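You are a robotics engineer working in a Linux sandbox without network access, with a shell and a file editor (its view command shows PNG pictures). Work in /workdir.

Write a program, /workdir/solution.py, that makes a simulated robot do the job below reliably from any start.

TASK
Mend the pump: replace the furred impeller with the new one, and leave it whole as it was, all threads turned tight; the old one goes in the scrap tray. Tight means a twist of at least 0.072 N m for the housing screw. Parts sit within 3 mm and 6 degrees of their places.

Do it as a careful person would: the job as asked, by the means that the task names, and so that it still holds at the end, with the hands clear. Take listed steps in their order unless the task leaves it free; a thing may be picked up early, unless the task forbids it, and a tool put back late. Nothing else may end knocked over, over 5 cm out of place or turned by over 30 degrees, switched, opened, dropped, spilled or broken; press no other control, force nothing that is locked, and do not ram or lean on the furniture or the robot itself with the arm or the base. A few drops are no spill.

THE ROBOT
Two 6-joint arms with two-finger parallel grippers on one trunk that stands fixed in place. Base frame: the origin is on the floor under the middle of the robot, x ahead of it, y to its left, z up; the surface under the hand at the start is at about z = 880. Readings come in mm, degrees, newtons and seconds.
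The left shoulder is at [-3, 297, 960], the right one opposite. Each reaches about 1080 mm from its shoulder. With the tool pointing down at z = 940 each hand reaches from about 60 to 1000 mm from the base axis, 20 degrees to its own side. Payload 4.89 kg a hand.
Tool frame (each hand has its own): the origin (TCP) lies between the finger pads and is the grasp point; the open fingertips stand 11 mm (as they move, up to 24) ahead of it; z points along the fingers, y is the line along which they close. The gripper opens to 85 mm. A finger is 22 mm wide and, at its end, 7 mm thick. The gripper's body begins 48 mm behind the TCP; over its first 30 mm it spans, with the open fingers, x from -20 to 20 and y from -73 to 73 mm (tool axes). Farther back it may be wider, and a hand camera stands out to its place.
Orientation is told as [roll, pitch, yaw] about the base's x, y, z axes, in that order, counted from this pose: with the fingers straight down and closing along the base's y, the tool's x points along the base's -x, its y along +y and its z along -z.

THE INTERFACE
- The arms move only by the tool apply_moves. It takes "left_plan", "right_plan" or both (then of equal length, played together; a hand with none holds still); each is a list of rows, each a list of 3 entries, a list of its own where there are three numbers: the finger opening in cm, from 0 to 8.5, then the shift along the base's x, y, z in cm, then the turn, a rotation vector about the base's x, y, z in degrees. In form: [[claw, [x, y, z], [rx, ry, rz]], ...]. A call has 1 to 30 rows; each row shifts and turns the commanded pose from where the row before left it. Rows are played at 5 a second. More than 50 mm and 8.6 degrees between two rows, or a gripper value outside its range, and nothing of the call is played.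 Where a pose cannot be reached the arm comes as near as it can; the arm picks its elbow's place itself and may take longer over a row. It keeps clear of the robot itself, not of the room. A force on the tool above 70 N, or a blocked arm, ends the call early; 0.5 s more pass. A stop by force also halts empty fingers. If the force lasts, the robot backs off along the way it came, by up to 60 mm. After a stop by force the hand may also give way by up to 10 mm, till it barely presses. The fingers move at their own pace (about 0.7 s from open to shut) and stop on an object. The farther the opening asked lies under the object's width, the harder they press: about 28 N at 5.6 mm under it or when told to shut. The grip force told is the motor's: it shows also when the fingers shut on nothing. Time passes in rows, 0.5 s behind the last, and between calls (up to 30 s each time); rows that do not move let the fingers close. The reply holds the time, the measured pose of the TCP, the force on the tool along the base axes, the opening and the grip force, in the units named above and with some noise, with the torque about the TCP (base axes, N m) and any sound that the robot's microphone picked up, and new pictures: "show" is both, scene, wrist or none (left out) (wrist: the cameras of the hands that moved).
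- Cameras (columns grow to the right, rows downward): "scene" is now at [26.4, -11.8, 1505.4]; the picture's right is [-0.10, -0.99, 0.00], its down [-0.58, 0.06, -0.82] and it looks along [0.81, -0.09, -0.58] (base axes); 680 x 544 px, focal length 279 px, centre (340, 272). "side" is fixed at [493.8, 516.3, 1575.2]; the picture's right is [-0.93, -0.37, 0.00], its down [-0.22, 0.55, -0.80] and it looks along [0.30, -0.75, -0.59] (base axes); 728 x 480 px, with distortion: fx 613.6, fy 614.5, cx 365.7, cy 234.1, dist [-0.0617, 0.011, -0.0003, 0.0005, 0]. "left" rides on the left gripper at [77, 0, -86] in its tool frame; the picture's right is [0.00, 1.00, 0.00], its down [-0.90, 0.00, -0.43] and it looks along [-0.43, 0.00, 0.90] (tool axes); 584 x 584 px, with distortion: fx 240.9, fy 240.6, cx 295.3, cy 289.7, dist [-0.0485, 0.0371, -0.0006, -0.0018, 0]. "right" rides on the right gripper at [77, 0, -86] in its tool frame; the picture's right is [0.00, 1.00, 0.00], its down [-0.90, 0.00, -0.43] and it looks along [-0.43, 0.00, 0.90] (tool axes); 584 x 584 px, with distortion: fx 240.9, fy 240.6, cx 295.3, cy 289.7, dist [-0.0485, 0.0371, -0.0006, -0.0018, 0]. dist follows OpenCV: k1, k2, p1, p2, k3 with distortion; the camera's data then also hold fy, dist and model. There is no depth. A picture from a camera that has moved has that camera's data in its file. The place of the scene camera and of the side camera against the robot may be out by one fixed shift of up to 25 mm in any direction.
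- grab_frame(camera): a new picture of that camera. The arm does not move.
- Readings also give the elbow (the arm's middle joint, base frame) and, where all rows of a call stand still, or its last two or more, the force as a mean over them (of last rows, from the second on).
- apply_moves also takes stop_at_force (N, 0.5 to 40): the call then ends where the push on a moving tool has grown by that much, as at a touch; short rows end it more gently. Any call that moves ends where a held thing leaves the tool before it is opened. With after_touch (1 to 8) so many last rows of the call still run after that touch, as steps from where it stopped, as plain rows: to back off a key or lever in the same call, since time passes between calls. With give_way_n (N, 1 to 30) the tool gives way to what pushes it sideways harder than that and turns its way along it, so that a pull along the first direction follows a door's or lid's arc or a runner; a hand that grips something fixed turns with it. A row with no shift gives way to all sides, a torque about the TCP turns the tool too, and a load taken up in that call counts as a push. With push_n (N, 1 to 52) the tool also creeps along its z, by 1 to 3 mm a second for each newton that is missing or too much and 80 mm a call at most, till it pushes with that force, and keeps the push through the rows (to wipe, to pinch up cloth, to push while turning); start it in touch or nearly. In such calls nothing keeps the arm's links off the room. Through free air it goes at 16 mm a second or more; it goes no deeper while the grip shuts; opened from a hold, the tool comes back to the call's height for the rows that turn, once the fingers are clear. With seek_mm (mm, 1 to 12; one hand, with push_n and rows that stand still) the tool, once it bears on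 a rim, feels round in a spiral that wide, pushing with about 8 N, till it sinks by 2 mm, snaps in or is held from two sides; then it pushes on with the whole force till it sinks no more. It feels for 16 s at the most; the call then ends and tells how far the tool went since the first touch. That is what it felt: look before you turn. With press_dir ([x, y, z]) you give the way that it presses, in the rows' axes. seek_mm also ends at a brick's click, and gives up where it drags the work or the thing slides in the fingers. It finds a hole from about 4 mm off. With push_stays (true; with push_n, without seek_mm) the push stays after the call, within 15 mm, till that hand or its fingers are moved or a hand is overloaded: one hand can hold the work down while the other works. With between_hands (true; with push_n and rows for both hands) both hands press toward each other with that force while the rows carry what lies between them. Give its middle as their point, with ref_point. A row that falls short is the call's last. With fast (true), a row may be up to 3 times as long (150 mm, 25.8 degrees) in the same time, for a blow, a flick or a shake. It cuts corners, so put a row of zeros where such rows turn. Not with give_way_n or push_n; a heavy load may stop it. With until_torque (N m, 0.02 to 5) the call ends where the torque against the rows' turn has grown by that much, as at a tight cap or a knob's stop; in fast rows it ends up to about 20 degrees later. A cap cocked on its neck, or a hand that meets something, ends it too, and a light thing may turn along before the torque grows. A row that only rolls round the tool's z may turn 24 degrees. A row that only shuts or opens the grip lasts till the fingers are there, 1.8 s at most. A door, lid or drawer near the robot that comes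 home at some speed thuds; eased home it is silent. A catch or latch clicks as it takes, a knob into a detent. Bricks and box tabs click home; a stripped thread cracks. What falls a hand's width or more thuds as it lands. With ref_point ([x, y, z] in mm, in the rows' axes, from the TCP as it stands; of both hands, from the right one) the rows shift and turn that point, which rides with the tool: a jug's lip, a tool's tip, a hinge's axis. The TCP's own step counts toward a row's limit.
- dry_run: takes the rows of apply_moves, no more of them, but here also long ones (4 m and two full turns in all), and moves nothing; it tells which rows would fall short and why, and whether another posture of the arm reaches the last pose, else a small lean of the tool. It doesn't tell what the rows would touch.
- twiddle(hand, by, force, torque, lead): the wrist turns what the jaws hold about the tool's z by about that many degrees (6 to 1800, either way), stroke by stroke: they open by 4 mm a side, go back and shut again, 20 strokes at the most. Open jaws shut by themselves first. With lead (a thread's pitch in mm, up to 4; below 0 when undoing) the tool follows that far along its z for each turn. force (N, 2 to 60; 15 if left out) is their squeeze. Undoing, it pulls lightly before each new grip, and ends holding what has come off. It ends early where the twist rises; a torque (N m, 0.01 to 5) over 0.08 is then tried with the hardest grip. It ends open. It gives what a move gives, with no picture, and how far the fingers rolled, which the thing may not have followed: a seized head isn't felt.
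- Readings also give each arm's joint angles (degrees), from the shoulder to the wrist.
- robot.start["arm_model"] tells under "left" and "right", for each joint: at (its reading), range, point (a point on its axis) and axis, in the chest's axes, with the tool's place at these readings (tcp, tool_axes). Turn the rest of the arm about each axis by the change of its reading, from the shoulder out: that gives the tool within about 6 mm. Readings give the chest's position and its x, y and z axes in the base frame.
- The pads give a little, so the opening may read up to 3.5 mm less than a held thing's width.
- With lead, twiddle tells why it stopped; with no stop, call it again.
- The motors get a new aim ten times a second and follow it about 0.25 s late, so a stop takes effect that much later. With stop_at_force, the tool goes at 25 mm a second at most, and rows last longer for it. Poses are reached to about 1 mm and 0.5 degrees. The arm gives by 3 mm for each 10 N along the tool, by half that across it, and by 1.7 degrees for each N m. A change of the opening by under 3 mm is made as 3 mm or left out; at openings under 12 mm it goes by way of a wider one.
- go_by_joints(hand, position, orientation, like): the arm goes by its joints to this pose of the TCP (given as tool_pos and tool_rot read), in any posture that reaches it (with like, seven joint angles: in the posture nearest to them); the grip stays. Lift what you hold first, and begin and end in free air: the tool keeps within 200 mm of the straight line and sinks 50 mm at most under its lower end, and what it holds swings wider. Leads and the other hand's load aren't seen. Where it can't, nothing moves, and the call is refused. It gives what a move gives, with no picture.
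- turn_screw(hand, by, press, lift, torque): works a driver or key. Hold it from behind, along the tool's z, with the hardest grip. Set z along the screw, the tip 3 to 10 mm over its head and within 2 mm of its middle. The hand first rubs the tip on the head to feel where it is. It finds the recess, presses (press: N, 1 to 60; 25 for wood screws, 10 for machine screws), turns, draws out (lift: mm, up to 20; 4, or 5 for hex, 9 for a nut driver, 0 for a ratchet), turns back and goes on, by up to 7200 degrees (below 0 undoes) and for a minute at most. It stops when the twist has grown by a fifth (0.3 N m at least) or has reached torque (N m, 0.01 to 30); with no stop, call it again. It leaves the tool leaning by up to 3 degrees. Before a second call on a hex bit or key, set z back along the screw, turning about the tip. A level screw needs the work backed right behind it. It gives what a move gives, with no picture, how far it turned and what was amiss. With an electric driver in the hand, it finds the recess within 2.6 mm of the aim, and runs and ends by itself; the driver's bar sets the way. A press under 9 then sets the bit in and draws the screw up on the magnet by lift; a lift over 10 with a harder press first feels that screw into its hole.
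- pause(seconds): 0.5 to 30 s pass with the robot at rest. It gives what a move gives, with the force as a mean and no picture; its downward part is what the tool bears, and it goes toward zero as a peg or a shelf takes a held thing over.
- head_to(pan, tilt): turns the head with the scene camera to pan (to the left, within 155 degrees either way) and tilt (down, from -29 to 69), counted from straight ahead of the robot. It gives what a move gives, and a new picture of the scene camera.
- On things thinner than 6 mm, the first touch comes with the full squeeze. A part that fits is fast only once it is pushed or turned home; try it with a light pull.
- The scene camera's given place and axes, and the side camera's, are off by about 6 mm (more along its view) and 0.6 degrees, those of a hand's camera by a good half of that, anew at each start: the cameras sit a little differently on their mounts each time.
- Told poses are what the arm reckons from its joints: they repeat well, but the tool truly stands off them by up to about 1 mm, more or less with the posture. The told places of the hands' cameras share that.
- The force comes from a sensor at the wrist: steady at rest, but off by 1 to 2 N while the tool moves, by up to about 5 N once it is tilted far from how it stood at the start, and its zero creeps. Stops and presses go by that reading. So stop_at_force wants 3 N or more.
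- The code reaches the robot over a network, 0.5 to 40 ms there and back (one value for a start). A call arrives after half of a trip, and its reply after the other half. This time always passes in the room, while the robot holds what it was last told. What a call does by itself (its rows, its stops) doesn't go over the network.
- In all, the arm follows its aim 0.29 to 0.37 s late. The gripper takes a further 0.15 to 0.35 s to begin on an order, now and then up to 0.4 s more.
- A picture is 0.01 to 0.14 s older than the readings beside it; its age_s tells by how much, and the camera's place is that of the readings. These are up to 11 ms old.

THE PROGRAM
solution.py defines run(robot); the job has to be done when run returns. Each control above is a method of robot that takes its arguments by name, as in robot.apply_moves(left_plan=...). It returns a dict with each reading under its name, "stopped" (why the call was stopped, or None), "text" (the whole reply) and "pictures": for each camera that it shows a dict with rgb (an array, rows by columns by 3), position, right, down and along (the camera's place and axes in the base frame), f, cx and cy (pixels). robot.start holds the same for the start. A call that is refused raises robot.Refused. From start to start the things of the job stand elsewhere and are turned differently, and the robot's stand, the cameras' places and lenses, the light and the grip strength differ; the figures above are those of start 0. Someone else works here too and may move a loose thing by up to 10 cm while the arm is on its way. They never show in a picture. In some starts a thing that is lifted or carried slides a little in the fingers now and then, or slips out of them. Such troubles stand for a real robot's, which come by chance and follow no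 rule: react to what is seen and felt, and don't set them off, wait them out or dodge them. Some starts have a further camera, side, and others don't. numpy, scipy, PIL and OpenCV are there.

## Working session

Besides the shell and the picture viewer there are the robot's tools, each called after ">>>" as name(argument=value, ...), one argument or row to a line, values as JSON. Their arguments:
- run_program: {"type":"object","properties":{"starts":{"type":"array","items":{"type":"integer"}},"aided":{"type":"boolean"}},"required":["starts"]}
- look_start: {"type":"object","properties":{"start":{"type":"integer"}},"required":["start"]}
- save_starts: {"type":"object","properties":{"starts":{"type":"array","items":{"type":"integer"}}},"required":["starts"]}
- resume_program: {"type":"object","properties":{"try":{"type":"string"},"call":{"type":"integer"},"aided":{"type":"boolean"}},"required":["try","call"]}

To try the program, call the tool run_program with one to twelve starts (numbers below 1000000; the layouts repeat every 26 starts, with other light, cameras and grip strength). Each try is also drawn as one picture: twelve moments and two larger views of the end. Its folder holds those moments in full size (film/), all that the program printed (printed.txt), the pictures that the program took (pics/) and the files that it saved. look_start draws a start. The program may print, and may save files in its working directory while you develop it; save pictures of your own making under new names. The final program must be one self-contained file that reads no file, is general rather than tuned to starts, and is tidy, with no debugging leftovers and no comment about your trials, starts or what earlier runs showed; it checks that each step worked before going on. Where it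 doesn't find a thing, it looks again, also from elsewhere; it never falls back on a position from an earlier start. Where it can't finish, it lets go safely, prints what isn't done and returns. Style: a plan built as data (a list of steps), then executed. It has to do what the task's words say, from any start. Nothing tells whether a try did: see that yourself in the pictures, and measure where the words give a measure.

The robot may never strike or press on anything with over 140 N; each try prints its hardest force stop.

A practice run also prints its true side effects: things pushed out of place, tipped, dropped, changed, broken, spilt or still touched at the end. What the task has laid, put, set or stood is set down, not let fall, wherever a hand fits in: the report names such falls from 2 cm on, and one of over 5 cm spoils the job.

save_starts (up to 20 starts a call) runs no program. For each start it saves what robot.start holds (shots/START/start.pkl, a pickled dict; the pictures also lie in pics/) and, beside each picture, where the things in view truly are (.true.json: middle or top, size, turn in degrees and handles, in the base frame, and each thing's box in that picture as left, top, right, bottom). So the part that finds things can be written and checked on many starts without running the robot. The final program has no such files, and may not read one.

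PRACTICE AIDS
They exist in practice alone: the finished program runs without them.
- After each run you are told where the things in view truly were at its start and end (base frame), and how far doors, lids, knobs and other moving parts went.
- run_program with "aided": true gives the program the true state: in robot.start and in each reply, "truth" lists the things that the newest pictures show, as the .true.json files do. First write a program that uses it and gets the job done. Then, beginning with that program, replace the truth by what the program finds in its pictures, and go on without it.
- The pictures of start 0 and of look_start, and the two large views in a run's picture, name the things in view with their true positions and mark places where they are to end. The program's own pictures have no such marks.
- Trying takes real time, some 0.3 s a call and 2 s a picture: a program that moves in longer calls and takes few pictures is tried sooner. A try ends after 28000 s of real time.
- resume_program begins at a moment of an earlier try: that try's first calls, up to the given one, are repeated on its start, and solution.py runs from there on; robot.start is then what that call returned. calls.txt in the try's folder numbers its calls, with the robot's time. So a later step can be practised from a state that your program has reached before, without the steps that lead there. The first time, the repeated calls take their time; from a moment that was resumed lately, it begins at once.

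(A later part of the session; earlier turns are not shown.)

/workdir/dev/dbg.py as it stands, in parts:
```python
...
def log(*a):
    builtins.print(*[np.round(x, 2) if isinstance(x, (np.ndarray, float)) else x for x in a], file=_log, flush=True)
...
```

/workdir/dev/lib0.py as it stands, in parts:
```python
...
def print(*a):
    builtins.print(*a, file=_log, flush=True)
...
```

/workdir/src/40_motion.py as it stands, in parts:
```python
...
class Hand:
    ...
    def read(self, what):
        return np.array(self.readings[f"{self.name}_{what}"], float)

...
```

```bash
cd /workdir && cat src/60_screws.py
```

```text
# ---------------------------------------------------------------------------
# The screwdriver and the screws
# ---------------------------------------------------------------------------

# Where along the driver it is gripped. From behind, the handle's end rests on the gripper's palm.
ON_COLLAR, ON_GRIP, FROM_BEHIND = 86.0, 42.0, 49.3
WIDTHS = {ON_COLLAR: 27.0, ON_GRIP: 31.5, FROM_BEHIND: 29.0}
ROUND_HANDLE = 46.0  # the opening that passes round the handle
LEFT_ROLL = -60.0  # of the left hand's grip against the right one's, when the driver passes between them
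OVER_SCREW, FREE_SCREW, TIGHT_SCREW = 21.0, 12.0, 6.8  # heights of the tip over the motor's face
ROUND_BOWL = ((0, 72, 0), (50, 62, 8), (74, 20, 12))  # the tip's way from one side to the back: x, y, lean
STROKE, PRESS, LIFT = 280.0, 3.3, 6.3
THREAD_STROKES, MOST_STROKES = 9, 24  # a stroke takes a screw three quarters round
TIGHT, SLACK = 0.14, 0.03  # N m


def driver_grip(driver, along, like, depth=6.0):
    """The tool's pose on the driver, near the axes like: from behind, or across it with the camera toward the tip."""
    if along == FROM_BEHIND:
        return Pose(driver(Z * along), swing(like[:, 2], driver.R[:, 2]) @ like)
    return backed(Pose(driver(Z * along), swing(like[:, 0], driver.R[:, 2]) @ like), depth)


def across(direction, like):
    """Tool axes with x along the direction, and z as near to like as that leaves it."""
    y = unit(np.cross(like, direction))
    return np.array([direction, y, np.cross(direction, y)]).T


class Screwing(Bench):
    def __init__(self, robot):
        super().__init__(robot)
        self.along = None  # where the driver is gripped now
        self.grip_in_doubt = False
        self.driver_home, self.driver_is_home = None, True
        self.screw = self.recess = None  # the screw in work, and the height of the recess in its head
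        self.strokes_to_go = dict.fromkeys(SIDES, THREAD_STROKES)  # till the screw on each side is out

    @property
    def holder(self):
        return next((hand for hand in (self.left, self.right) if hand.load is self.driver), None)

    def nearer_hand(self, point):
        return self.right if point[1] < 60 else self.left

    def grip_for_pick(self, hand):
        """Where along it and at what pose the hand can grip the loose driver; None if it cannot."""
        driver, along = self.driver.pose, ON_GRIP if hand is self.main else ON_COLLAR
        obstacles, axis = self.obstacles(self.driver), driver.R[:, 2]
        best = across(axis, -Z if axis[2] > -0.7 else turn(Z * hand.arm.bearing(driver.p)) @ X)
        for margin, roll in product(MARGINS, sorted(range(-60, 61, 15), key=abs)):
            tool = driver_grip(driver, along, turn(axis * roll) @ best, 12.5)
            if tool.R[2, 2] < 0.15 and fits_in(tool, WIDTHS[along], ROUND_HANDLE, obstacles, margin) \
                    and hand.arm.reaches(tool, tool.shifted(Z * 20), backed(tool, 30)):
                return along, tool
        return None

    def pick_driver(self):
        hand = self.nearer_hand(self.driver.pose(self.driver.middle))
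        self.park(self.other(hand))
        far = self.locate(self.driver, hand)
        if not self.grip_for_pick(hand):
            self.park(hand)
            hand = self.other(hand)
        if not self.grip_for_pick(hand):
            raise Trouble("no hand can get at the screwdriver")
        along, tool = self.grip_for_pick(hand)
        near = hand.look(*self.way_over(hand, hand.arm.drawn_in(backed(tool, 80))), claw=ROUND_HANDLE)
        self.confirm(self.driver, [far, near])
        tr(self.readings, 'screwdriver')  #D
        self.driver_home = self.driver_home or self.driver.pose
        tool = driver_grip(self.driver.pose, along, tool.R, 12.5)
        hand.settle(backed(tool, 40))
        if hand.feel(tool.p - hand.aim.p, 8) and norm(hand.pose.p - tool.p) > 6:
            raise Trouble("the fingers met something on their way to the screwdriver")
        hand.grip(WIDTHS[along])
        hand.take_up(self.driver, self.driver.pose)
        self.along, self.driver_is_home = along, False
        hand.move(hand.aim.shifted(Z * 20), pace=SLOW)
        rise = self.pump.p[2] + INLET_TOP + 40 - min(hand.aim(hand.held(end))[2] for end in (0 * TIP, TIP))
        hand.move(hand.arm.drawn_in(hand.aim.shifted(Z * rise)), pace=CARRY)

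    def carry_driver(self, goal):
        """Take the held driver to a pose of the hand, over the pump if that is in the way."""
        hand = self.holder
        poses, over = (hand.aim, goal), []
        sides = [(pose.p - self.pump.p)[1] for pose in poses]
        if max(sides) > -55 and min(sides) < 55:
            for pose in poses:
                rise = self.pump.p[2] + INLET_TOP + 40 - min(pose(hand.held(end))[2] for end in (0 * TIP, TIP))
                over += [hand.arm.drawn_in(pose.shifted(Z * rise))] if rise > 2 else []
        hand.move(*over, goal, pace=CARRY)

    def measure_driver(self):
        """See how the driver sits in the hand: held across, with both hands' cameras."""
        hand = self.holder
        if self.along == FROM_BEHIND:
            return hand.follow_load(hand.look())
        views = [hand.look(), self.other(hand).look()]
        best, most = None, 0.6 * SEEN
        for slip in sorted(product(range(-16, 17, 8), [0], range(-25, 26, 5)), key=norm):
            pose, share = fit_pose(views, driver_shape, hand.pose @ slid(hand.held, *slip), vec(4, 4, 4, 3, 3, 0),
                                   self.driver.reaches)
            if share > most + 0.05:
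                best, most = pose, share
            if most > SEEN - norm(slip) / 150:
                break
        if not best:
            raise Trouble("the screwdriver is not to be made out in the hand")
        before = hand.held  #D
        hand.held = hand.pose.inverse() @ best
        log('held', hand.name, hand.held.p, hand.held(TIP), 'moved', hand.held(TIP) - before(TIP), most)  #D

    def show_driver(self, along):
        """Hold the driver out to the other hand, low over the board; gives that hand's pose to grip it there."""
        giver, taker, side = self.holder, self.other(self.holder), self.helper.side
        if FROM_BEHIND in (along, self.along):
            axes = {self.helper: pointing(unit(vec(0, -side, -1)), -90 * side),
                    self.main: pointing(unit(vec(0, side, -1)), 0)}
            place = self.pump.p + vec(-20, 135 * side, 78)
        else:
            axes = {hand: turn(X * -60 * hand.side) @ DOWN for hand in (giver, taker)}
            place = self.pump.p + vec(-20, 135 * side, 130)
        if self.along == FROM_BEHIND:
            self.round_bowl(side)
        giving = Pose(place - axes[giver] @ giver.held(Z * ON_COLLAR), axes[giver])
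        if angle_between(giver.aim.R[:, 2], giving.R[:, 2]) > 10 or norm(giver.aim.p - giving.p) > 30:
            self.park(taker)
        self.carry_driver(giving)
        waiting = backed(driver_grip(giving @ giver.held, along, axes[taker]), 105 if along == FROM_BEHIND else 75)
        if along == FROM_BEHIND:
            waiting = waiting.turned(turn(waiting.R[:, 1] * -30), place)
        taker.move(backed(waiting, 75), waiting, claw=54, rest=1)
        self.measure_driver()
        return driver_grip(giver.pose @ giver.held, along, axes[taker])

    def grip_flats(self, hand, closing):
        """Set the palm on the handle's end and grip its two flats; where the opening is too wide, try other rolls.
        Unrolled, the fingers would close along the heading closing in the driver's frame."""
        giver = self.holder
        if not hand.feel(hand.aim.R[:, 2] * 11, 3.5, 2.0):
            raise Trouble("the palm has not met the screwdriver")
        start, driver = hand.aim, giver.pose @ giver.held
        for miss in (0, 30, -30, 60, -60, 90):
            if miss:
                hand.release(54)
                roll = wrap(90 + miss - closing, 180) - wrap(90 - closing, 180)
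                hand.move(start.turned(turn(driver.R[:, 2] * roll), driver.p), rest=1)
            if abs(hand.shut() - WIDTHS[FROM_BEHIND]) < 2.2:
                giver.held = giver.held.nudged(vec(0, 0, 0, 0, 0, miss))
                return
        raise Trouble(f"the {hand.name} hand has not got hold")

    def hand_over(self, along, roll=0.0):
        """The other hand takes the driver. A hand behind it rolls, so that it grips the handle's two flats
        and so that the driver comes back to the board the same way up."""
        giver, taker = self.holder, self.other(self.holder)
        goal = self.show_driver(along)
        driver = giver.pose @ giver.held
        closing = heading(driver.R.T @ goal.R[:, 1])
        if along == FROM_BEHIND:
            goal = backed(goal.turned(turn(driver.R[:, 2] * wrap(90 - closing, 180)), driver.p), 5)
        elif self.along == FROM_BEHIND:
            giver.move(giver.aim.turned(turn(driver.R[:, 2] * wrap(closing - roll, 180)), driver.p), rest=1)
        log('closing', closing)  #D
        taker.settle(backed(goal, 60))
        if taker.feel(goal.p - taker.aim.p, 8, SLOW):
            raise Trouble("the hand met something on its way to the screwdriver")
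        if along == FROM_BEHIND:
            self.grip_flats(taker, closing)
        else:
            taker.grip(WIDTHS[along])
        driver, retreat = giver.pose @ giver.held, 105 if self.along == FROM_BEHIND else 75
        giver.release(54)
        taker.take_up(self.driver, driver)
        log('taken', taker.held.p, taker.held(TIP))  #D
        if along == FROM_BEHIND:
            taker.held.p[2] = -FROM_BEHIND
        self.along, self.grip_in_doubt = along, False
        giver.move(backed(giver.aim, retreat), pace=15)
        giver.move(backed(giver.aim, 70))

    def ready_driver(self):
        """Get the driver into the main hand, from behind."""
        if not self.holder:
            self.pick_driver()
        if self.holder is self.main and (self.along != FROM_BEHIND or self.grip_in_doubt):
            self.hand_over(ON_COLLAR)
        if self.holder is self.helper:
            self.hand_over(FROM_BEHIND)
        self.park(self.helper)

    def return_driver(self):
        if self.driver_is_home:
            return
        if not self.holder:
            self.pick_driver()
        if self.along == FROM_BEHIND:
            self.hand_over(ON_COLLAR, LEFT_ROLL if self.helper is self.left else 0.0)
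        if self.holder is self.left:
            self.hand_over(ON_GRIP if self.along == ON_COLLAR else ON_COLLAR)
        hand, home = self.right, self.driver_home
        self.park(self.left)
        roll = heading(home.R.T @ -Z) - heading(hand.held.R[2])
        down = home.nudged(vec(0, 0, 0, 0, 0, roll)) @ hand.held.inverse()
        log('roll', roll)  #D
        self.carry_driver(hand.arm.drawn_in(down.shifted(vec(0, -20, 90))))
        hand.move(down.shifted(Z * 20), pace=15)
        if not hand.feel(-Z * 32, 4, 2.5):
            raise Trouble("the screwdriver has not met the board")
        self.driver.pose = home
        hand.release(ROUND_HANDLE)
        hand.move(backed(hand.aim, 45), pace=SLOW)
        self.locate(self.driver, hand)
        self.driver_is_home = all(norm((self.driver.pose(end) - home(end))[:2]) < 25 for end in (0 * TIP, TIP))
        if not self.driver_is_home:
            raise Trouble("the screwdriver has not stayed in its place")

    def make_free(self, hand):
        """Put the driver away and clear the other hand out of this one's way."""
        self.return_driver()
        self.park(self.other(hand))

    def driver_at(self, point, least_lean=0.0):
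        """The main hand's pose that has the tip at a point of the pump's frame, as upright as the arm reaches."""
        hand, tip = self.main, self.pump(point)
        for lean in np.arange(least_lean, least_lean + 14, 0.25):
            axes = pointing(leaning(hand.arm.bearing(tip), lean)[:, 2], 0)
            pose = Pose(tip - axes @ hand.held(TIP), axes)
            if hand.arm.reaches(pose):
                return pose
        raise Trouble("the screw is out of reach")

    def round_bowl(self, side):
        """Bring the driver to that side of the pump, going round the back, away from the table's edge."""
        if self.tip()[1] * side < 0:
            way = [(x, -y * side, lean) for x, y, lean in ROUND_BOWL]
            way += [(x, y * side, lean) for x, y, lean in ROUND_BOWL[::-1]]
            self.main.move(*(self.driver_at(vec(x, y, OVER_SCREW + 10), lean) for x, y, lean in way), pace=20)

    def tip(self):
        """The driver's tip in the pump's frame."""
        return self.pump.inverse()(self.main.pose(self.main.held(TIP)))

    def at_tip(self, steps, **options):
        return self.main.about(self.main.held(TIP), steps, **options)

    def tip_to(self, height):
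        """Rows that take the aim for the tip to that height."""
        rise = self.pump.p[2] + height - self.main.aim(self.main.held(TIP))[2]
        return [(Z * rise / 2, np.zeros(3))] * 2 + [STILL]

    def rolls(self, angle, most=23.5):
        """Rows that roll the driver. Round a tip that is off the tool's axis they must be shorter."""
        most = min(most, math.degrees(1.4 / max(1.0, norm(self.main.held(TIP)[:2]))))
        count = math.ceil(abs(angle) / max(most, 8.0))
        return [(np.zeros(3), self.main.aim.R[:, 2] * angle / max(1, count))] * count

    def centre_tip(self, rows):
        """Play the rows, see how the driver sits and where the pump has shifted, and centre the tip over the screw."""
        hand = self.main
        self.at_tip(rows + [STILL] * 2, show="wrist")
        view = hand.view()
        hand.follow_load(view)
        pump, share = fit_pose([view], housing_shape, self.pump, vec(1, 1, 0, 0, 0, 0.5))
        log('      pump', pump.p - self.pump.p, pump.yaw, share, 'tip', self.main.held(TIP))  #D
        if share > SEEN:
            self.housing.pose = self.pump = pump
        if abs(hand.held(Z * (FROM_BEHIND + PADS))[0]) > 6.5:
            raise Slid("the screwdriver has slid too far in the grip")
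        for _ in range(3):
            miss = self.pump.R @ (self.screw - self.tip()) * FLAT
            if norm(miss) < 0.6:
                break
            self.at_tip([(miss, np.zeros(3))] + [STILL] * 2)

    def press_tip(self):
        """Press the tip into the screw, feeling for it first if its height is not known."""
        if not self.recess:
            if not self.main.feel(-Z * (self.tip()[2] - 3), 3.5, pace=2.0) or self.tip()[2] < FLANGE_THICK + 1:
                raise ScrewAmiss("the screwdriver's tip has not met the screw")
            log('contact', self.tip())  #D
            self.recess = self.tip()[2] - 1.2
        self.at_tip(self.tip_to(self.recess - PRESS))

    def straighten(self):
        """Turn a driver that has slid askew back between the pads, by moving the hand while the screw holds the tip."""
        hand = self.main
        self.press_tip()
        off = hand.held(TIP)[0]
        slack = hand.aim.R[:, 0] * math.copysign(2.0, off)
        hand.play([((hand.aim.R[:, 0] * off + slack) / 3, np.zeros(3))] * 3 + [STILL, (-slack, np.zeros(3))])
        st(hand, 'straightened')  #D
        hand.held = slid(hand.held, 0, 0, -math.degrees(off / (hand.held(TIP)[2] - PADS)))

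    def wind_back(self, way):
        """Lift the tip, roll back to where a stroke begins, and stand the driver straight over the screw."""
        hand = self.main
        lift = self.tip_to(self.recess + LIFT) if self.recess else self.tip_to(OVER_SCREW)
        self.centre_tip(lift + self.rolls(hand.side * hand.wrist - way * STROKE / 2))
        for _ in range(3):
            if abs(hand.held(TIP)[0]) < 3.5:
                return
            self.straighten()
            self.centre_tip(self.tip_to(self.recess + LIFT))
        raise Trouble("the screwdriver does not sit straight in the hand")

    def stroke(self, rows, **options):
        """Press the tip into the screw and roll; tells whether a torque has ended the stroke.
        The recess's height is forgotten if the tip is not in it."""
        hand = self.main
        zero = hand.force[2]
        self.press_tip()
        stopped = self.at_tip(rows, **options)
        log('  stroke', self.readings['t'], self.tip() - self.screw, hand.force, hand.twist, hand.opening)  #D
        off = self.tip() - self.screw
        seated = norm(off[:2]) < 3 and off[2] > FLANGE_THICK and (stopped or hand.force[2] - zero > 2.5)
        self.recess = self.tip()[2] if seated else None
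        return bool(stopped)

    @contextmanager
    def at_screw(self, side):
        """Bring the driver over the screw on that side, and lift it off afterwards."""
        hand = self.main
        self.ready_driver()
        self.screw, self.recess = SCREWS[0] * side, None
        self.round_bowl(side)
        beside = vec(0, ROUND_BOWL[0][1] * side, OVER_SCREW + 10)
        try:
            hand.move(self.driver_at(beside), self.driver_at(self.screw + Z * OVER_SCREW), pace=20)
            self.centre_tip([])
            yield
        finally:
            if hand.load:
                clear = [(self.pump.R @ vec(-5, 6 * side, 0), np.zeros(3))] * 2
                self.at_tip(self.tip_to(OVER_SCREW) + clear + self.rolls(hand.yaw_of(hand.aim)) + [STILL])
                hand.aim = hand.pose
                hand.move(self.driver_at(beside), pace=20)
            tr(self.robot.grab_frame(camera='scene'), 'housing screw')  #D

    def undo(self, side):
        """Turn a screw out of its thread; it stays standing in its hole."""
        with self.at_screw(side):
            for _ in range(MOST_STROKES):
                self.wind_back(-1)
                if not self.stroke(self.rolls(-STROKE), until_torque=0.3) and self.recess:
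                    self.strokes_to_go[side] -= 1
                    if self.strokes_to_go[side] <= 0 and self.recess > FREE_SCREW - 1.5:
                        return
            raise Trouble("the screw does not come up")

    def is_tight(self, zero):
        """Turn on in small steps and feel whether the screw resists enough."""
        self.press_tip()
        for _ in range(10):
            self.at_tip(self.rolls(4) + [STILL] * 3)
            log('   twist', self.main.twist - zero, self.tip(), self.main.force, self.main.opening)  #D
            if self.main.twist - zero > TIGHT:
                return True
        return False

    def unbind(self, zero):
        """Take the twist off and draw the tip out; bound in the screw, it would lift the pump."""
        hand = self.main
        for _ in range(12):
            if hand.twist - zero < SLACK:
                self.at_tip(self.tip_to(self.recess))
                if not hand.feel(Z * LIFT, 4.5, 2.0):
                    return
                self.press_tip()
            self.at_tip(self.rolls(-3) + [STILL] * 3)
            log('   twist back', self.main.twist - zero, self.tip(), self.main.force, self.main.opening)  #D

    def tighten(self, side):
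        with self.at_screw(side):
            for _ in range(MOST_STROKES):
                self.wind_back(1)
                zero = self.main.twist
                far = self.recess and self.recess > TIGHT_SCREW + 1.5
                stopped = self.stroke(self.rolls(STROKE, 23.5 if far else 10), until_torque=0.07)
                if stopped and self.recess:
                    tight = self.is_tight(zero)
                    self.unbind(zero)
                    if tight and self.recess > TIGHT_SCREW + 2:
                        raise Trouble("the screw jams before it is home")
                    if tight:
                        return
            raise Trouble("the screw does not come tight")
```

```bash
cd /workdir && cat src/65_loose.py; cat dev/dbg.py; tail -60 runs/052_start359/log.txt | cut -c1-220; ls runs/052_start359 | head -30
```

```text
# ---------------------------------------------------------------------------
# The loose screws. The hand on each side grips the head with the edges of its pads.
# ---------------------------------------------------------------------------

HEAD_WIDTH, ROUND_HEAD, HEAD_IN_HAND = 9.0, 20.0, vec(-5.5, 0, 20.0)
SIDE_YAW = 80.0  # of a hand that reaches in from the side: at a right angle, its wrist would hang low
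SCREW_ASIDE = 150.0  # how far to each side they are laid on the table
SCREW_SEARCH = ((0, 120), (-130, 60), (-130, -60), (0, -120), (70, 60), (-100, 220), (-100, -220))  # round the pump


class Sorting(Screwing):
    def way_beside(self, hand, goal):
        """Poses that lead the hand to a goal, low down if it keeps to its own side of the pump."""
        aside = min((pose.p - self.pump.p)[1] * hand.side for pose in (hand.aim, goal))
        return self.way_over(hand, goal, self.pump.p[2] + 44 if aside > 75 else None)

    def near_hole(self, hand, held):
        """Reach in from the side to near the hand's hole, and see where that is.
        Gives the pose at which a screw so held stands upright there, with its tip level with the motor's face."""
        axes = leaning(SIDE_YAW * hand.side, -angle_between(held.R[:, 2], -Z))
        seat = Pose(self.pump(SCREWS[0] * hand.side) - axes @ held(Screw.tip), axes)
        near = seat.shifted(self.pump.R @ vec(0, 15 * hand.side, 20))
        view = hand.look(*self.way_beside(hand, near), pace=20 if hand.load else SWIFT)
        pump, share = fit_pose([view], housing_shape, self.pump, vec(2, 2, 2, 0, 0, 0))
        log('      hole', self.pump(SCREWS[0] * hand.side), 'level fit', fit_pose([view], housing_shape, self.pump, vec(2, 2, 0, 0, 0, 0))[0].p - self.pump.p)  #D
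        log('      pump', pump.p - self.pump.p, share); tr(self.readings, 'housing screw'); log('      mid', (hand.pose @ held)(-6 * Z))  #D
        return seat.shifted((pump.p - self.pump.p) * FLAT * (share > SEEN))

    def grip_in_hole(self, hand):
        """Grip the screw that stands in the hand's hole; tells whether there is one."""
        held = Pose(HEAD_IN_HAND, leaning(0, -Screw.tilt).T)
        hand.claw = ROUND_HEAD
        seat = self.near_hole(hand, held)
        hand.settle(seat.shifted(6 * Z), pace=SLOW)
        if hand.feel(-7 * Z, 3, 1.5) and hand.pose.p[2] > seat.p[2] + 1:
            raise Trouble("the fingers met something on their way to the screw")
        screw = self.screws[hand.side]
        screw.pose = hand.pose @ held
        if abs(hand.shut() - HEAD_WIDTH) < 2.5:
            hand.take_up(screw, screw.pose)
        return hand.load is screw

    def leave_hole(self, hand):
        hand.release(ROUND_HEAD)
        hand.move(backed(hand.aim, 30), pace=SLOW)

    def draw_out(self, hand):
        """Lift the held screw out of its hole and away from the housing."""
        if not hand.draw_up(20):
            self.leave_hole(hand)
            self.strokes_to_go[hand.side] = THREAD_STROKES // 3
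            raise ScrewAmiss("the screw does not come out")
        st(hand, 'drawn')  #D
        hand.move(hand.aim.shifted(self.pump.R @ vec(0, 15 * hand.side, 0)), pace=SLOW)

    def lay_screw(self, hand):
        """Lay the held screw on its place on the table."""
        screw, axes = hand.load, leaning(SIDE_YAW * hand.side, 0)
        down = Pose(screw.place + Z * HEAD_WIDTH / 2 - axes @ hand.held.p, axes)
        hand.move(*self.way_beside(hand, down.shifted(5 * Z)), pace=20, rest=2)
        if not hand.feel(-10 * Z, 3, 1.0):
            raise Trouble("the screw has not met the table")
        st(hand, 'laid'); log('      left', hand.pose.p - down.p)  #D
        screw.pose = hand.pose @ hand.held
        hand.release(ROUND_HEAD)
        hand.move(backed(hand.aim, 30), pace=SLOW)
        tr(self.robot.grab_frame(camera='scene'), 'housing screw'); log('      mid', screw.pose(-6 * Z))  #D

    def take_out(self, side):
        """Draw an undone screw out and lay it on the table, lest it fall from the housing."""
        hand, screw = self.hand_on(side), self.screws[side]
        self.make_free(hand)
        if not hand.load:
            screw.place = self.free_place(screw, hand, SCREW_ASIDE * side).p
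            if not self.grip_in_hole(hand):
                return self.leave_hole(hand)
            self.draw_out(hand)
        self.lay_screw(hand)

    def has_room(self, hand, tool):
        """Whether the hand can come down to that pose, near its screw."""
        obstacles = self.obstacles(self.screws[hand.side])
        return all(fits_in(backed(tool, rise), HEAD_WIDTH, ROUND_HEAD, obstacles, 2.0) for rise in (0, 30, 60)) \
            and abs(hand.yaw_of(tool) - hand.arm.bearing(tool.p)) < 172 and hand.arm.reaches(tool, backed(tool, 30))

    def screws_seen(self, view, place, span):
        """Poses of what may be screws on the board or the table, the likeliest first."""
        found = []
        for floor in (0, -BOARD_THICK):
            for pose, share in Screw.sightings(view, vec(*place[:2], self.board.p[2] + floor), span):
                on_board = np.all(np.abs(self.board.inverse()(pose.p) - BOARD_MIDDLE)[:2] < BOARD_HALF)
                log('      speck', floor, pose.p, heading(pose.R[:, 2]), share)  #D
                if share > SEEN and on_board == (floor == 0):
                    found.append((pose, share))
        return [pose for pose, _ in sorted(found, key=lambda each: -each[1])]

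    def screw_guesses(self, hand):
        """Where the hand's screw may lie: where it was last, then wherever a search shows something like it."""
        last = self.screws[hand.side].pose
        yield last
        for place in [last.p] + [self.board(vec(x, y * hand.side, 0)) for x, y in SCREW_SEARCH]:
            yield from self.screws_seen(self.look_at(hand, place, 240, 0), place, 140)[:3]

    def close_in(self, hand, guess):
        """Look at what may be a screw from right over it; gives its pose, or None."""
        self.screws[hand.side].pose, bearing = guess, hand.arm.bearing(guess.p)
        grip_yaw = wrap(heading(-guess.R[:, 2]) - bearing)
        for height, yaw in product((35, 80, 160), sorted(range(-135, 136, 45), key=lambda yaw: abs(yaw - grip_yaw))):
            axes = leaning(bearing + yaw, 0)
            tool = Pose(guess(Screw.middle) + height * Z - axes @ (CAMERA.p * FLAT), axes)
            if self.has_room(hand, tool):
                view = hand.look(*self.way_over(hand, tool), claw=ROUND_HEAD)
                return next(iter(self.screws_seen(view, guess.p, 30)), None)
        return None

    def pick_screw(self, hand):
        """Find a lying screw and pick it up; tells whether there is one."""
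        screw = self.screws[hand.side]
        for screw.pose in filter(None, (self.close_in(hand, guess) for guess in self.screw_guesses(hand))):
            axes = leaning(heading(-screw.pose.R[:, 2]), 0)
            tool = Pose(screw.pose.p - axes @ HEAD_IN_HAND, axes)
            log('      room', self.has_room(hand, tool)); tr(self.readings, 'housing screw'); log('      mid', screw.pose(-6 * Z))  #D
            if self.has_room(hand, tool):
                hand.move(*self.way_beside(hand, backed(tool, 30)))
                hand.settle(backed(tool, 10), pace=SLOW)
                hand.feel(tool.p - hand.aim.p, 4, 2.0)
                hand.grip(HEAD_WIDTH)
                hand.take_up(screw, screw.pose)
                hand.move(backed(hand.aim, 30), pace=SLOW)
                return True
        return False

    def insert(self, hand):
        """Stand the held screw in its hole. The flange's top is felt first, so that the depth tells
        whether the tip has found the thread, whose mouth is narrower than the hole in the flange."""
        seat = self.near_hole(hand, hand.held)
        hand.move(seat.shifted(vec(7, 0, FLANGE_THICK + 3)), pace=SLOW, rest=2)
        if hand.sink_to(seat.p[2] + FLANGE_THICK - 3):
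            raise Slid("the screw's tip has not met the flange")
        log('      flange', hand.pose.p[2] - FLANGE_THICK - seat.p[2])  #D
        seat.p[2] = hand.pose.p[2] - FLANGE_THICK
        hand.ease_down(seat, FLANGE_THICK + 1.8, FLANGE_THICK - 2.2, 0.8)
        seat.p[:2] = hand.pose.p[:2]
        hand.ease_down(seat, 1.8, -0.9, 0.6)
        hand.sink_to(seat.p[2] - 1.6)
        st(hand, 'inserted'); log('      tip', hand.pose(hand.held(Screw.tip)), hand.pose.p[2] - seat.p[2])  #D

    def put_in(self, side):
        """Stand a screw in its hole in the housing, unless it is there already."""
        hand = self.hand_on(side)
        self.make_free(hand)
        if hand.load or self.pick_screw(hand):
            self.insert(hand)
        elif not self.grip_in_hole(hand):
            raise Trouble("the screw is not to be found")
        self.leave_hole(hand)
        tr(self.robot.grab_frame(camera='scene'), 'housing screw')  #D


import builtins, pickle
np.set_printoptions(suppress=True, linewidth=200)
_log = open('log.txt', 'w')
def log(*a):
    builtins.print(*[np.round(x, 2) if isinstance(x, (np.ndarray, float)) else x for x in a], file=_log, flush=True)
def st(h, tag=''):
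    l = h.readings; n = h.name
    log(tag, 't', l['t'], n, l[n + '_tool_pos'], l[n + '_tool_rot'], 'F', l[n + '_wrist_force'], 'T', l[n + '_wrist_torque'], 'op', l[n + '_opening'], l[n + '_grip_force'], 'J', l[n + '_joint angles'][3], l[n + '_joint angles'][6], l.get('stopped') or '')
_n = [0]
def save(h, tag=None):
    _n[0] += 1
    d = dict(h.readings['pictures'][h.name]); d['reading'] = {k: v for k, v in h.readings.items() if k not in ('pictures', 'arm_model', 'text')}
    d['hand'] = h.name; d['mount'] = h.mount.copy()
    log('  pic', _n[0], h.name)
    pickle.dump(d, open(f'{tag or "v%03d" % _n[0]}.pkl', 'wb'))
def tr(o, *names):
    for t in o.get('truth') or []:
        if any(n in t['name'] for n in names): log('    T', t['name'], t.get('centre'), t.get('yaw'), t.get('tilt'), t.get('foot_top_z'))
def truth(o, name): return [x for x in o['truth'] if x['name'] == name]
def extra(o):
    keys = ('left_', 'right_', 'chest', 'head', 't:')
    log('    X', ' | '.join(l for l in o['text'].split('\n') if not l.startswith(keys)))
def dump(job, tag='state'):
    job.screw_l, job.screw_r = job.screws[1], job.screws[-1]
    things = {id(v): k for k, v in job.__dict__.items() if isinstance(v, Thing)}
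    def enc(v):
        if isinstance(v, Hand): return ('attr', v.name)
        if isinstance(v, Thing): return ('attr', things[id(v)])
        if isinstance(v, Pose): return ('pose', v.p.tolist(), v.R.tolist())
        if isinstance(v, np.ndarray): return ('arr', v.tolist())
        if isinstance(v, dict): return ('dict', {k: enc(x) for k, x in v.items()})
        if isinstance(v, list): return ('list', [enc(x) for x in v])
        if isinstance(v, np.floating): return ('raw', float(v))
        return ('raw', v)
    d = {k: enc(v) for k, v in job.__dict__.items() if k not in ('robot', 'readings', 'left', 'right', 'overview', 'screws') and not isinstance(v, Thing)}
    d['_things'] = {k: enc(getattr(job, k).pose) for k in things.values()}
    d['_hands'] = {h.name: {k: enc(v) for k, v in h.__dict__.items() if k not in ('robot', 'readings', 'arm', 'name')} for h in (job.left, job.right)}
    d['_start'] = {k: job.readings[k] for k in ('arm_model', 'chest position', 'chest axes')}
    d['_places'] = {k: enc(v.place) for k, v in job.screws.items()}
    d['_t'] = job.readings['t']
    open(tag + '.txt', 'w').write(repr(d))
def restore(robot, d):
    class R: pass
    r = R(); r.start = dict(d['_start']); r.start.update({k: v for k, v in robot.pause(seconds=0.5).items() if k not in d['_start']})
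    job = Job(r); job.robot = job.left.robot = job.right.robot = robot
    job.screw_l, job.screw_r = job.screws[1], job.screws[-1]
    def dec(v):
        if v[0] == 'attr': return getattr(job, v[1])
        if v[0] == 'pose': return Pose(v[1], np.array(v[2]))
        if v[0] == 'arr': return np.array(v[1])
        if v[0] == 'dict': return {k: dec(x) for k, x in v[1].items()}
        if v[0] == 'list': return [dec(x) for x in v[1]]
        return v[1]
    for k, v in d.items():
        if k[0] != '_': setattr(job, k, dec(v))
    for k, v in d['_things'].items():
        if hasattr(job, k): getattr(job, k).pose = dec(v)
    for k, v in d.get('_places', {}).items(): job.screws[k].place = dec(v)
    for n, attrs in d['_hands'].items():
        for k, v in attrs.items(): setattr(getattr(job, n), k, dec(v))
    return job
  pic 57 right
plate [795.41 -20.93 955.45] 0.02 0.55
    T pump motor [796.0, -20.0, 934.0] -90.0 0 [890.0, 978.0]
  pic 58 right
      fit new impeller [ 775.01 -151.05  890.06] 0.1 0.4 share 0.78 colour 1.0
grip for new impeller 0 0 8.0
  pic 59 right
      fit new impeller [ 774.93 -151.02  889.94] -0.1 0.2 share 0.78 colour 1.0
      fit new impeller [ 775.09 -150.95  889.45] -0.1 0.0 share 0.78 colour 1.0
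    T new impeller [775.0, -150.0, 903.0] -90.0 0 [890.0, 917.0]
grip t 596.2 right [775.5, -150.2, 927.7] [0.0, -0.4, 20.3] F [0.0, -0.2, 0.9] T [-0.03, -0.13, 0.0] op 14.8 40.5 J 66.4 -9.7 
   STOP right 601.3 stopped in row 7 (right hand): the held thing left the tool; the commanded pose is now the measured one
TROUBLE the new impeller has slipped out of the right hand t 601.3
    T new impeller [771.0, -144.0, 911.0] -100.0 20 [886.0, 936.0]
    T strainer [666.0, 196.0, 905.0] -95.0 0 [880.0, 930.0]
    T pump housing [650.0, -20.0, 922.0] -89.0 0 [880.0, 964.0]
    T housing screw [684.0, 136.0, 883.0] 168.0 78 [876.0, 891.0]
    T housing screw [683.0, -176.0, 883.0] -173.0 78 [876.0, 891.0]
    T furred impeller [787.0, 124.0, 907.0] -109.0 0 [894.0, 921.0]
    T drainpump scrap None 161.0 None None
    T pump motor [796.0, -20.0, 934.0] -90.0 0 [890.0, 978.0]
    T drain pump job board [805.0, -20.0, 893.0] -90.0 0 [880.0, 906.0]
    T cross screwdriver [856.0, -194.0, 905.0] -90.0 0 [890.0, 921.0]
    T scrap tray [787.0, 125.0, 904.0] 161.0 0 [890.0, 918.0]
    T drain pump leaflet [1054.0, 55.0, 1013.0] -87.0 0 [880.0, 1145.0]
    T washed stamp [950.0, -360.0, 915.0] -90.0 0 [880.0, 950.0]
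    T ticket printer power switch [1104.0, -300.0, 944.0] None None None
    T ticket printer print key [1145.0, -298.0, 992.0] None None None
    T ticket printer [1200.0, -260.0, 935.0] -90.0 0 [880.0, 990.0]
STEP fit the new impeller t 611.5
  pic 60 right
  pic 61 right
plate [795.33 -20.92 955.45] -0.12 0.6
    T pump motor [796.0, -20.0, 934.0] -90.0 0 [890.0, 978.0]
  pic 62 right
      fit new impeller [ 783.26 -102.39  884.99] -1.9 4.7 share 0.11 colour 0.0
      fit new impeller [ 775.67 -151.15  885.94] -9.4 26.9 share 0.41 colour 1.0
      fit new impeller [694.07 -76.73 885.13] -35.2 19.6 share 0.13 colour 1.0
      fit new impeller [715.46   3.89 885.02] -16.1 0.7 share 0.21 colour 1.0
      fit new impeller [709.99 -62.48 884.62] 11.8 17.6 share 0.12 colour 1.0
      fit new impeller [709.78 -72.71 884.66] -15.9 18.6 share 0.12 colour 1.0
      fit new impeller [790.84 -23.01 955.58] -13.5 15.6 share 0.24 colour 1.0
      fit new impeller [782.38  29.96 954.58] -13.5 17.1 share 0.21 colour 0.0
      fit new impeller [757.53  28.05 955.57] -12.1 20.0 share 0.25 colour 0.0
      fit new impeller [783.11  15.18 954.97] 17.6 16.6 share 0.13 colour 1.0
      fit new impeller [760.6   15.64 955.57] -15.7 22.5 share 0.21 colour 0.0
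  pic 63 right
      fit new impeller [ 783.88 -106.11  884.99] 3.4 9.3 share 0.09 colour 0.0
      fit new impeller [ 778.24 -154.42  885.45] 14.4 23.9 share 0.38 colour 1.0
      fit new impeller [ 815.48 -114.6   885.31] 14.2 16.3 share 0.17 colour 0.0
      fit new impeller [778.48 -51.71 885.31] -31.0 19.8 share 0.12 colour 1.0
      fit new impeller [712.11 -55.52 885.46] -14.0 22.1 share 0.15 colour 1.0
      fit new impeller [719.04 -39.58 884.96] 2.6 17.8 share 0.13 colour 1.0
      fit new impeller [793.78 -18.65 955.67] -3.5 21.4 share 0.19 colour 1.0
      fit new impeller [763.32 -54.31 955.27] -35.3 17.8 share 0.12 colour 1.0
      fit new impeller [767.13 -44.31 955.1 ] 12.9 19.0 share 0.18 colour 1.0
      fit new impeller [765.53 -25.33 955.6 ] -18.0 18.2 share 0.08 colour 1.0
      fit new impeller [830.07 -67.31 955.1 ] 14.9 19.6 share 0.16 colour 1.0
  pic 64 right
      fit new impeller [ 784.35 -103.49  885.01] 1.3 4.5 share 0.15 colour 0.0
calls.txt
film
film.png
free37.png
free39.png
free41.png
free46.png
log.txt
pics
printed.txt
solution.py
step_0.txt
step_18.txt
step_233.txt
step_324.txt
step_34.txt
step_4.txt
step_424.txt
step_455.txt
step_498.txt
step_537.txt
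step_573.txt
step_611.txt
v001.pkl
v002.pkl
v003.pkl
v004.pkl
v005.pkl
v006.pkl
v007.pkl
```

```bash
cd /workdir && cat dev/t76.py; cat dev/core.py; python3 dev/t76.py 052_start359 773 -146 905 45 58 59 62 63 64; tail -8 runs/052_start359/calls.txt | cut -c1-300
```

```text
import sys; sys.path.insert(0,'/workdir/dev')
from core import *
# usage: RUN x y z half i j k : zoom round a base point
run=sys.argv[1]; p=vec(*map(float,sys.argv[2:5])); half=float(sys.argv[5])
ims=[]
for i in sys.argv[6:]:
    v=rv(run,int(i)); c=v.pixels(p); d=norm(v.pose.p-p); h=int(half*241/d*1.15)
    M=np.array([[240/h,0,240-c[0]*240/h],[0,240/h,240-c[1]*240/h]])
    im=cv2.warpAffine(v.rgb,M,(480,480),flags=cv2.INTER_CUBIC); cv2.putText(im,i,(5,20),0,.7,(255,0,0),2); ims.append(im)
while len(ims)%4: ims.append(ims[0]*0)
cv2.imwrite('/tmp/a.png',np.vstack([np.hstack(ims[k:k+4]) for k in range(0,len(ims),4)])[...,::-1])
import glob, pickle, os
from PIL import Image, ImageDraw
for _f in sorted(glob.glob('/workdir/src/*.py')): exec(compile(open(_f).read(), _f, 'exec'))
from cam import zoom, mont
def load(p): return pickle.load(open(p if p.endswith('.pkl') else p+'.pkl','rb'))
def overlay(view, items, k=3, box=None, reach=1.5):
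    """items: (shape, pose)"""
    allp=[]; data=[]
    for shape,pose in items:
        seen=view.pose.inverse()@pose; s=view.past_grippers(shape,pose)(seen.inverse().p)
        px,n=in_picture(view,seen,s); g,_,f=find_edges(view,seen,s,reach); data.append((px,g,f)); allp.append(px[view.inside(px)])
    if box is None:
        a=np.vstack(allp); lo=np.maximum(a.min(0)-12,0).astype(int); hi=np.minimum(a.max(0)+12,view.rgb.shape[1::-1]).astype(int); box=(*lo,*hi)
    if k>20: k=max(1,int(k/max(box[2]-box[0],box[3]-box[1])))
    im=np.array(zoom(view.rgb,box,k,0))
    for px,g,f in data:
        for a,b,c in zip(px,g,f):
            q=np.int32((a-box[:2]+.5)*k*16)
            cv2.circle(im,tuple(q),20,(0,255,0) if c and norm(a-b)<.8 else (255,0,255),-1,cv2.LINE_AA,4)
    return im
def hv(path,h,mount=np.zeros(6)):
    p=load(path); return View(p,np.array(p['reading'][h+'_tool_pos']),mount)
def sv(s,h,mount=np.zeros(6)):
    d=load(f'/workdir/shots/{s}/start'); return View(d['pictures'][h],np.array(d[h+'_tool_pos']) if h in('left','right') else None,mount)
def rv(run,i):
    p=load(f'/workdir/runs/{run}/v{i:03d}'); h=p['hand']; v=View(p,np.array(p['reading'][h+'_tool_pos']),p['mount']); v.reading=p['reading']; v.hand=h; v.grippers=[(tool_of(v,n),v.reading[n+'_opening']) for n in ('left','right')]
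    return v
def tool_of(v,h):
    r=v.reading; return Pose(r[h+'_tool_pos'],Rotation.from_euler('xyz',r[h+'_tool_rot'],degrees=True).as_matrix()@DOWN)
np.set_printoptions(suppress=True,linewidth=200)
def log(*a): print(*[np.round(x, 2) if isinstance(x, (np.ndarray, float)) else x for x in a])
263 609.6 s apply_moves
264 611.5 s apply_moves
265 612.6 s apply_moves
266 616.1 s apply_moves
267 621.0 s apply_moves
268 622.7 s apply_moves
269 633.1 s apply_moves
270 642.6 s apply_moves
```

View /tmp/a.png

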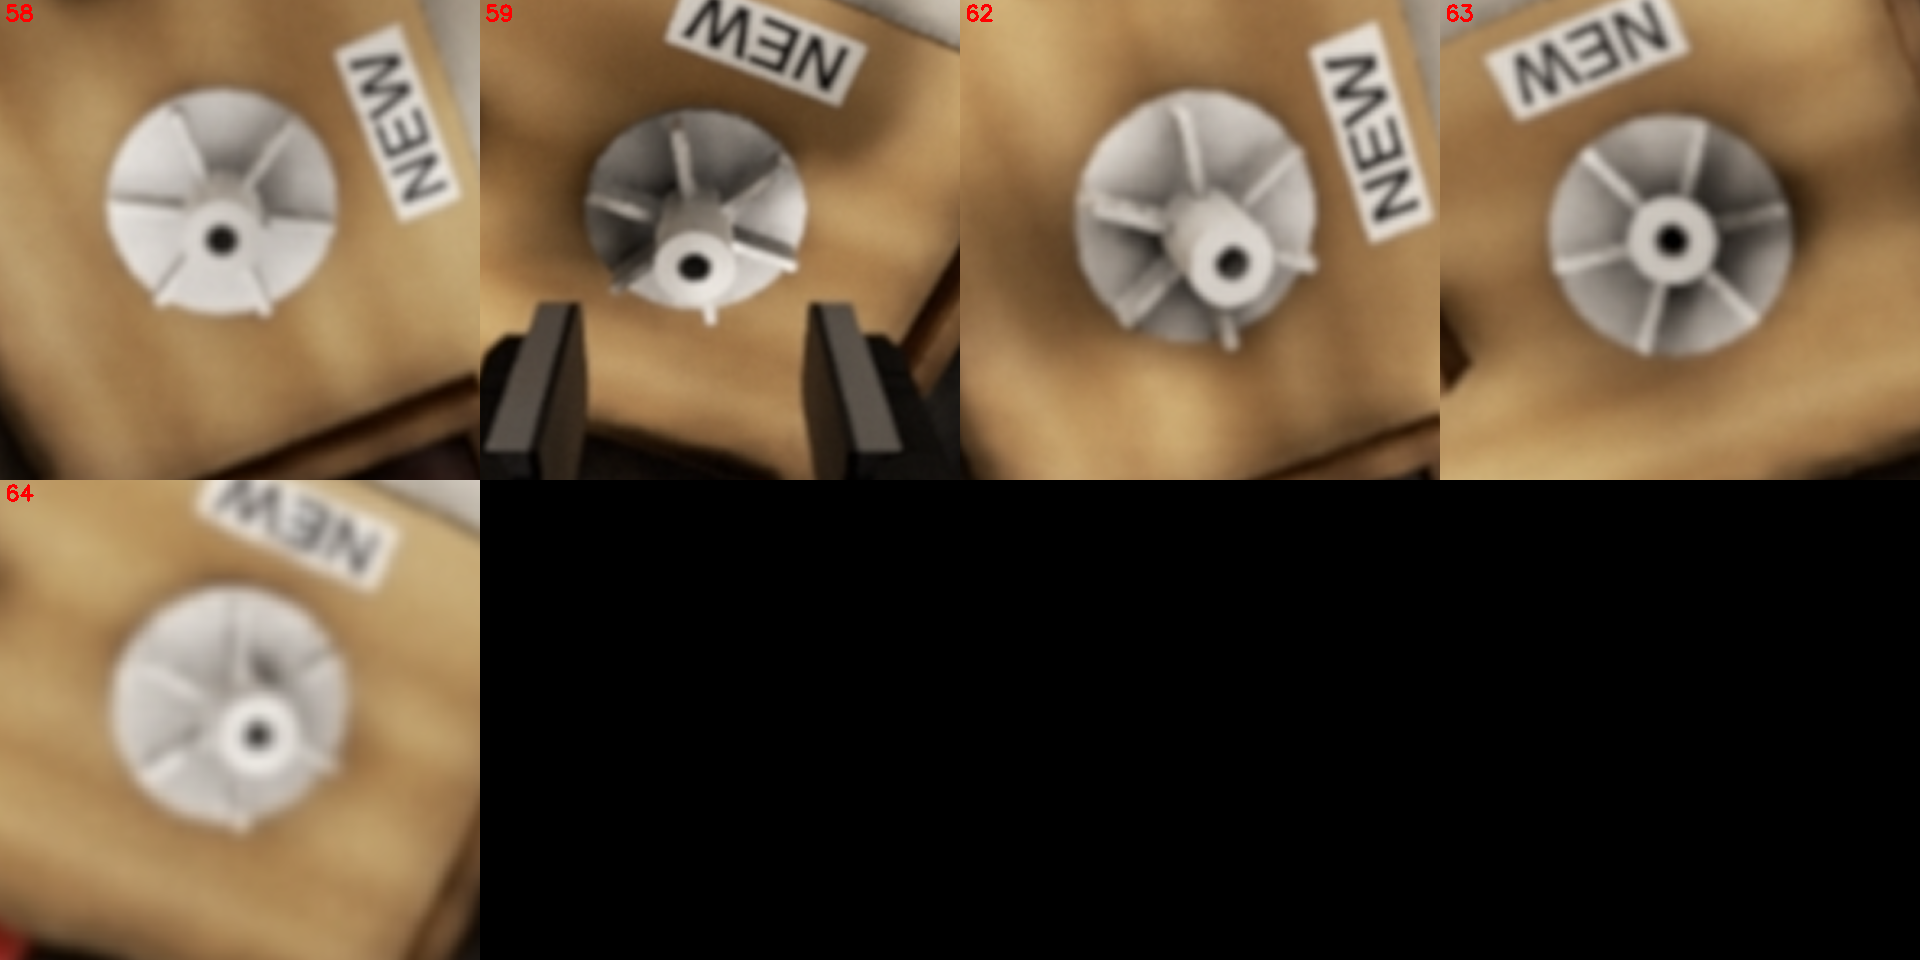

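```bash
cd /workdir && python3 - <<'E'
import glob,re
for f in sorted(glob.glob('runs/*/log.txt')):
    L=open(f).read().split('\n')
    for i,l in enumerate(L):
        m=re.match(r'TROUBLE the (.*) has slipped out of the (\w+) hand t (\S+)',l)
        if m:
            key={'screwdriver':'screwdriver','housing':'pump housing','screw':'housing screw'}.get(m[1],m[1])
            step=[x for x in L[:i] if x.startswith('STEP')]
            T=[x.strip() for x in L[i:i+25] if x.startswith('    T') and key in x]
            g=[x for x in L[:i] if x.startswith('grip t')]
            print(f.split('/')[1], m[1], m[3], 'grip', g[-1].split()[2] if g else '', step[-1][5:30] if step else '', T[:2])
E
```

```text
018_start21 screwdriver 214.7 grip 89.3 undo the left screw t 29. ['T cross screwdriver [766.0, 10.0, 1064.0] 24.0 103 [960.0, 1168.0]', 'T cross screwdriver [765.0, 28.0, 1065.0] -19.0 93 [962.0, 1169.0]']
020_start16 screwdriver 1357.0 grip 1327.9 tighten the right screw t []
020_start2 screwdriver 1620.5 grip 1609.7 put the screwdriver back  ['T cross screwdriver [973.0, -289.0, 888.0] -125.0 171 [857.0, 918.0]']
020_start21 screwdriver 810.2 grip 736.6 take off the housing t 80 ['T cross screwdriver [678.0, 120.0, 897.0] 96.0 67 [866.0, 928.0]']
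035_start100 screwdriver 732.9 grip 667.1 undo the second screw t 7 ['T cross screwdriver [760.0, 109.0, 1067.0] 126.0 98 [963.0, 1170.0]']
035_start100 screwdriver 829.0 grip 802.7 undo the second screw t 7 ['T cross screwdriver [753.0, 113.0, 1068.0] 125.0 75 [965.0, 1171.0]']
035_start105 screwdriver 698.4 grip 672.2 undo the first screw t 63 ['T cross screwdriver [782.0, 9.0, 1067.0] -61.0 101 [964.0, 1171.0]']
035_start107 screwdriver 1194.8 grip 1135.1 undo the second screw t 1 ['T cross screwdriver [754.0, 153.0, 1066.0] -127.0 98 [961.0, 1170.0]']
035_start108 furred impeller 481.5 grip 479.6 put the furred impeller i ['T furred impeller [845.0, -120.0, 969.0] -91.0 0 [956.0, 983.0]']
035_start109 new impeller 509.2 grip 504.5 fit the new impeller t 48 ['T new impeller [727.0, -134.0, 903.0] 27.0 0 [890.0, 917.0]']
035_start110 screwdriver 726.6 grip 664.8 undo the second screw t 7 ['T cross screwdriver [817.0, -102.0, 1066.0] -161.0 81 [962.0, 1170.0]']
037_start130 screwdriver 349.8 grip 342.6 take off the housing t 32 ['T cross screwdriver [780.0, 206.0, 894.0] 89.0 168 [858.0, 929.0]']
040_start201 strainer 431.3 grip 423.9 take off the strainer t 4 []
040_start205 screwdriver 80.8 grip 77.5 undo the first screw t 31 []
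040_start211 housing 557.2 grip 550.6 fit the housing t 535.4 []
044_start307 screwdriver 83.1 grip 80.0 undo the first screw t 33 ['T cross screwdriver [848.0, -183.0, 906.0] -89.0 11 [884.0, 929.0]']
047_start214 screwdriver 81.1 grip 78.5 undo the first screw t 32 []
047_start216 screwdriver 1391.5 grip 1380.4 fetch the first screw t 1 []
047_start220 housing 380.0 grip 371.7 take off the housing t 32 []
047_start220 screwdriver 1066.9 grip 1056.0 fetch the second screw t  []
047_start220 screwdriver 1401.6 grip 1390.8 put the screwdriver back  []
052_start338 housing 656.9 grip 654.5 fit the housing t 641.2 ['T pump housing [650.0, -149.0, 922.0] -87.0 0 [880.0, 964.0]', 'T pump housing [650.0, -149.0, 922.0] -87.0 0 [880.0, 964.0]']
052_start340 screw 825.5 grip 821.5 put in the right screw t  ['T housing screw [796.0, -22.0, 962.0] 163.0 0 [954.0, 970.0]', 'T housing screw [696.0, -251.0, 883.0] -174.0 78 [876.0, 891.0]']
052_start359 new impeller 601.3 grip 596.2 fit the new impeller t 57 ['T new impeller [771.0, -144.0, 911.0] -100.0 20 [886.0, 936.0]']
```

```bash
cd /workdir && for d in runs/052_start*; do echo "== $d"; grep -E "flange|ease|inserted|  tip " $d/log.txt | cut -c1-150 | awk '{ if ($1=="ease") printf "e%s:%s ", $2, substr($3,1,1); else if ($1=="flange") printf "| fl %s ", $2; else if ($1=="tip") printf "depth %s ", $NF }'; echo; done
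```

```text
== runs/052_start338
e0:F e1:T | fl 1.39 e0:F e1:F e2:T e0:T depth -2.1 | fl 0.64 e0:T e0:T depth -2.3 
== runs/052_start339
e0:T | fl 1.18 e0:T e0:F e1:F e2:F e3:F e4:F e5:T depth -1.6 | fl 1.28 e0:F e1:T e0:T depth -1.9 
== runs/052_start340
e0:T | fl 0.93 e0:T e0:T depth -1.9 | fl 0.28 e0:T e0:T depth -2.0 
== runs/052_start341
e0:T | fl 0.72 e0:T e0:T depth -2.5 | fl 0.5 e0:T e0:T depth -1.9 
== runs/052_start342
e0:T | fl 0.3 e0:F e1:F e2:T e0:T depth -2.2 | fl 0.67 e0:T e0:T depth -1.9 
== runs/052_start347
e0:T | fl 0.2 e0:T e0:T depth -2.4 | fl 0.65 e0:T e0:F e1:F e2:T depth -2.5 
== runs/052_start349
e0:T | fl 0.87 e0:T e0:T depth -2.1 | fl 0.38 e0:T e0:T depth -2.0 
== runs/052_start352
e0:T | fl 0.77 e0:T e0:T depth -2.2 | fl 1.44 e0:T e0:T depth -2.3 
== runs/052_start353
e0:T | fl 0.78 e0:T e0:F e1:F e2:F e3:F e4:F e5:T depth -2.6 | fl 0.52 e0:T e0:T depth -2.2 
== runs/052_start355
e0:T | fl 1.59 e0:T e0:F e1:F e2:T depth -2.4 | fl 0.79 e0:F e1:T e0:T depth -2.1 
== runs/052_start359

== runs/052_start360
e0:T | fl 0.92 e0:T e0:T depth -1.8 | fl 0.16 e0:T e0:T depth -2.0 
```

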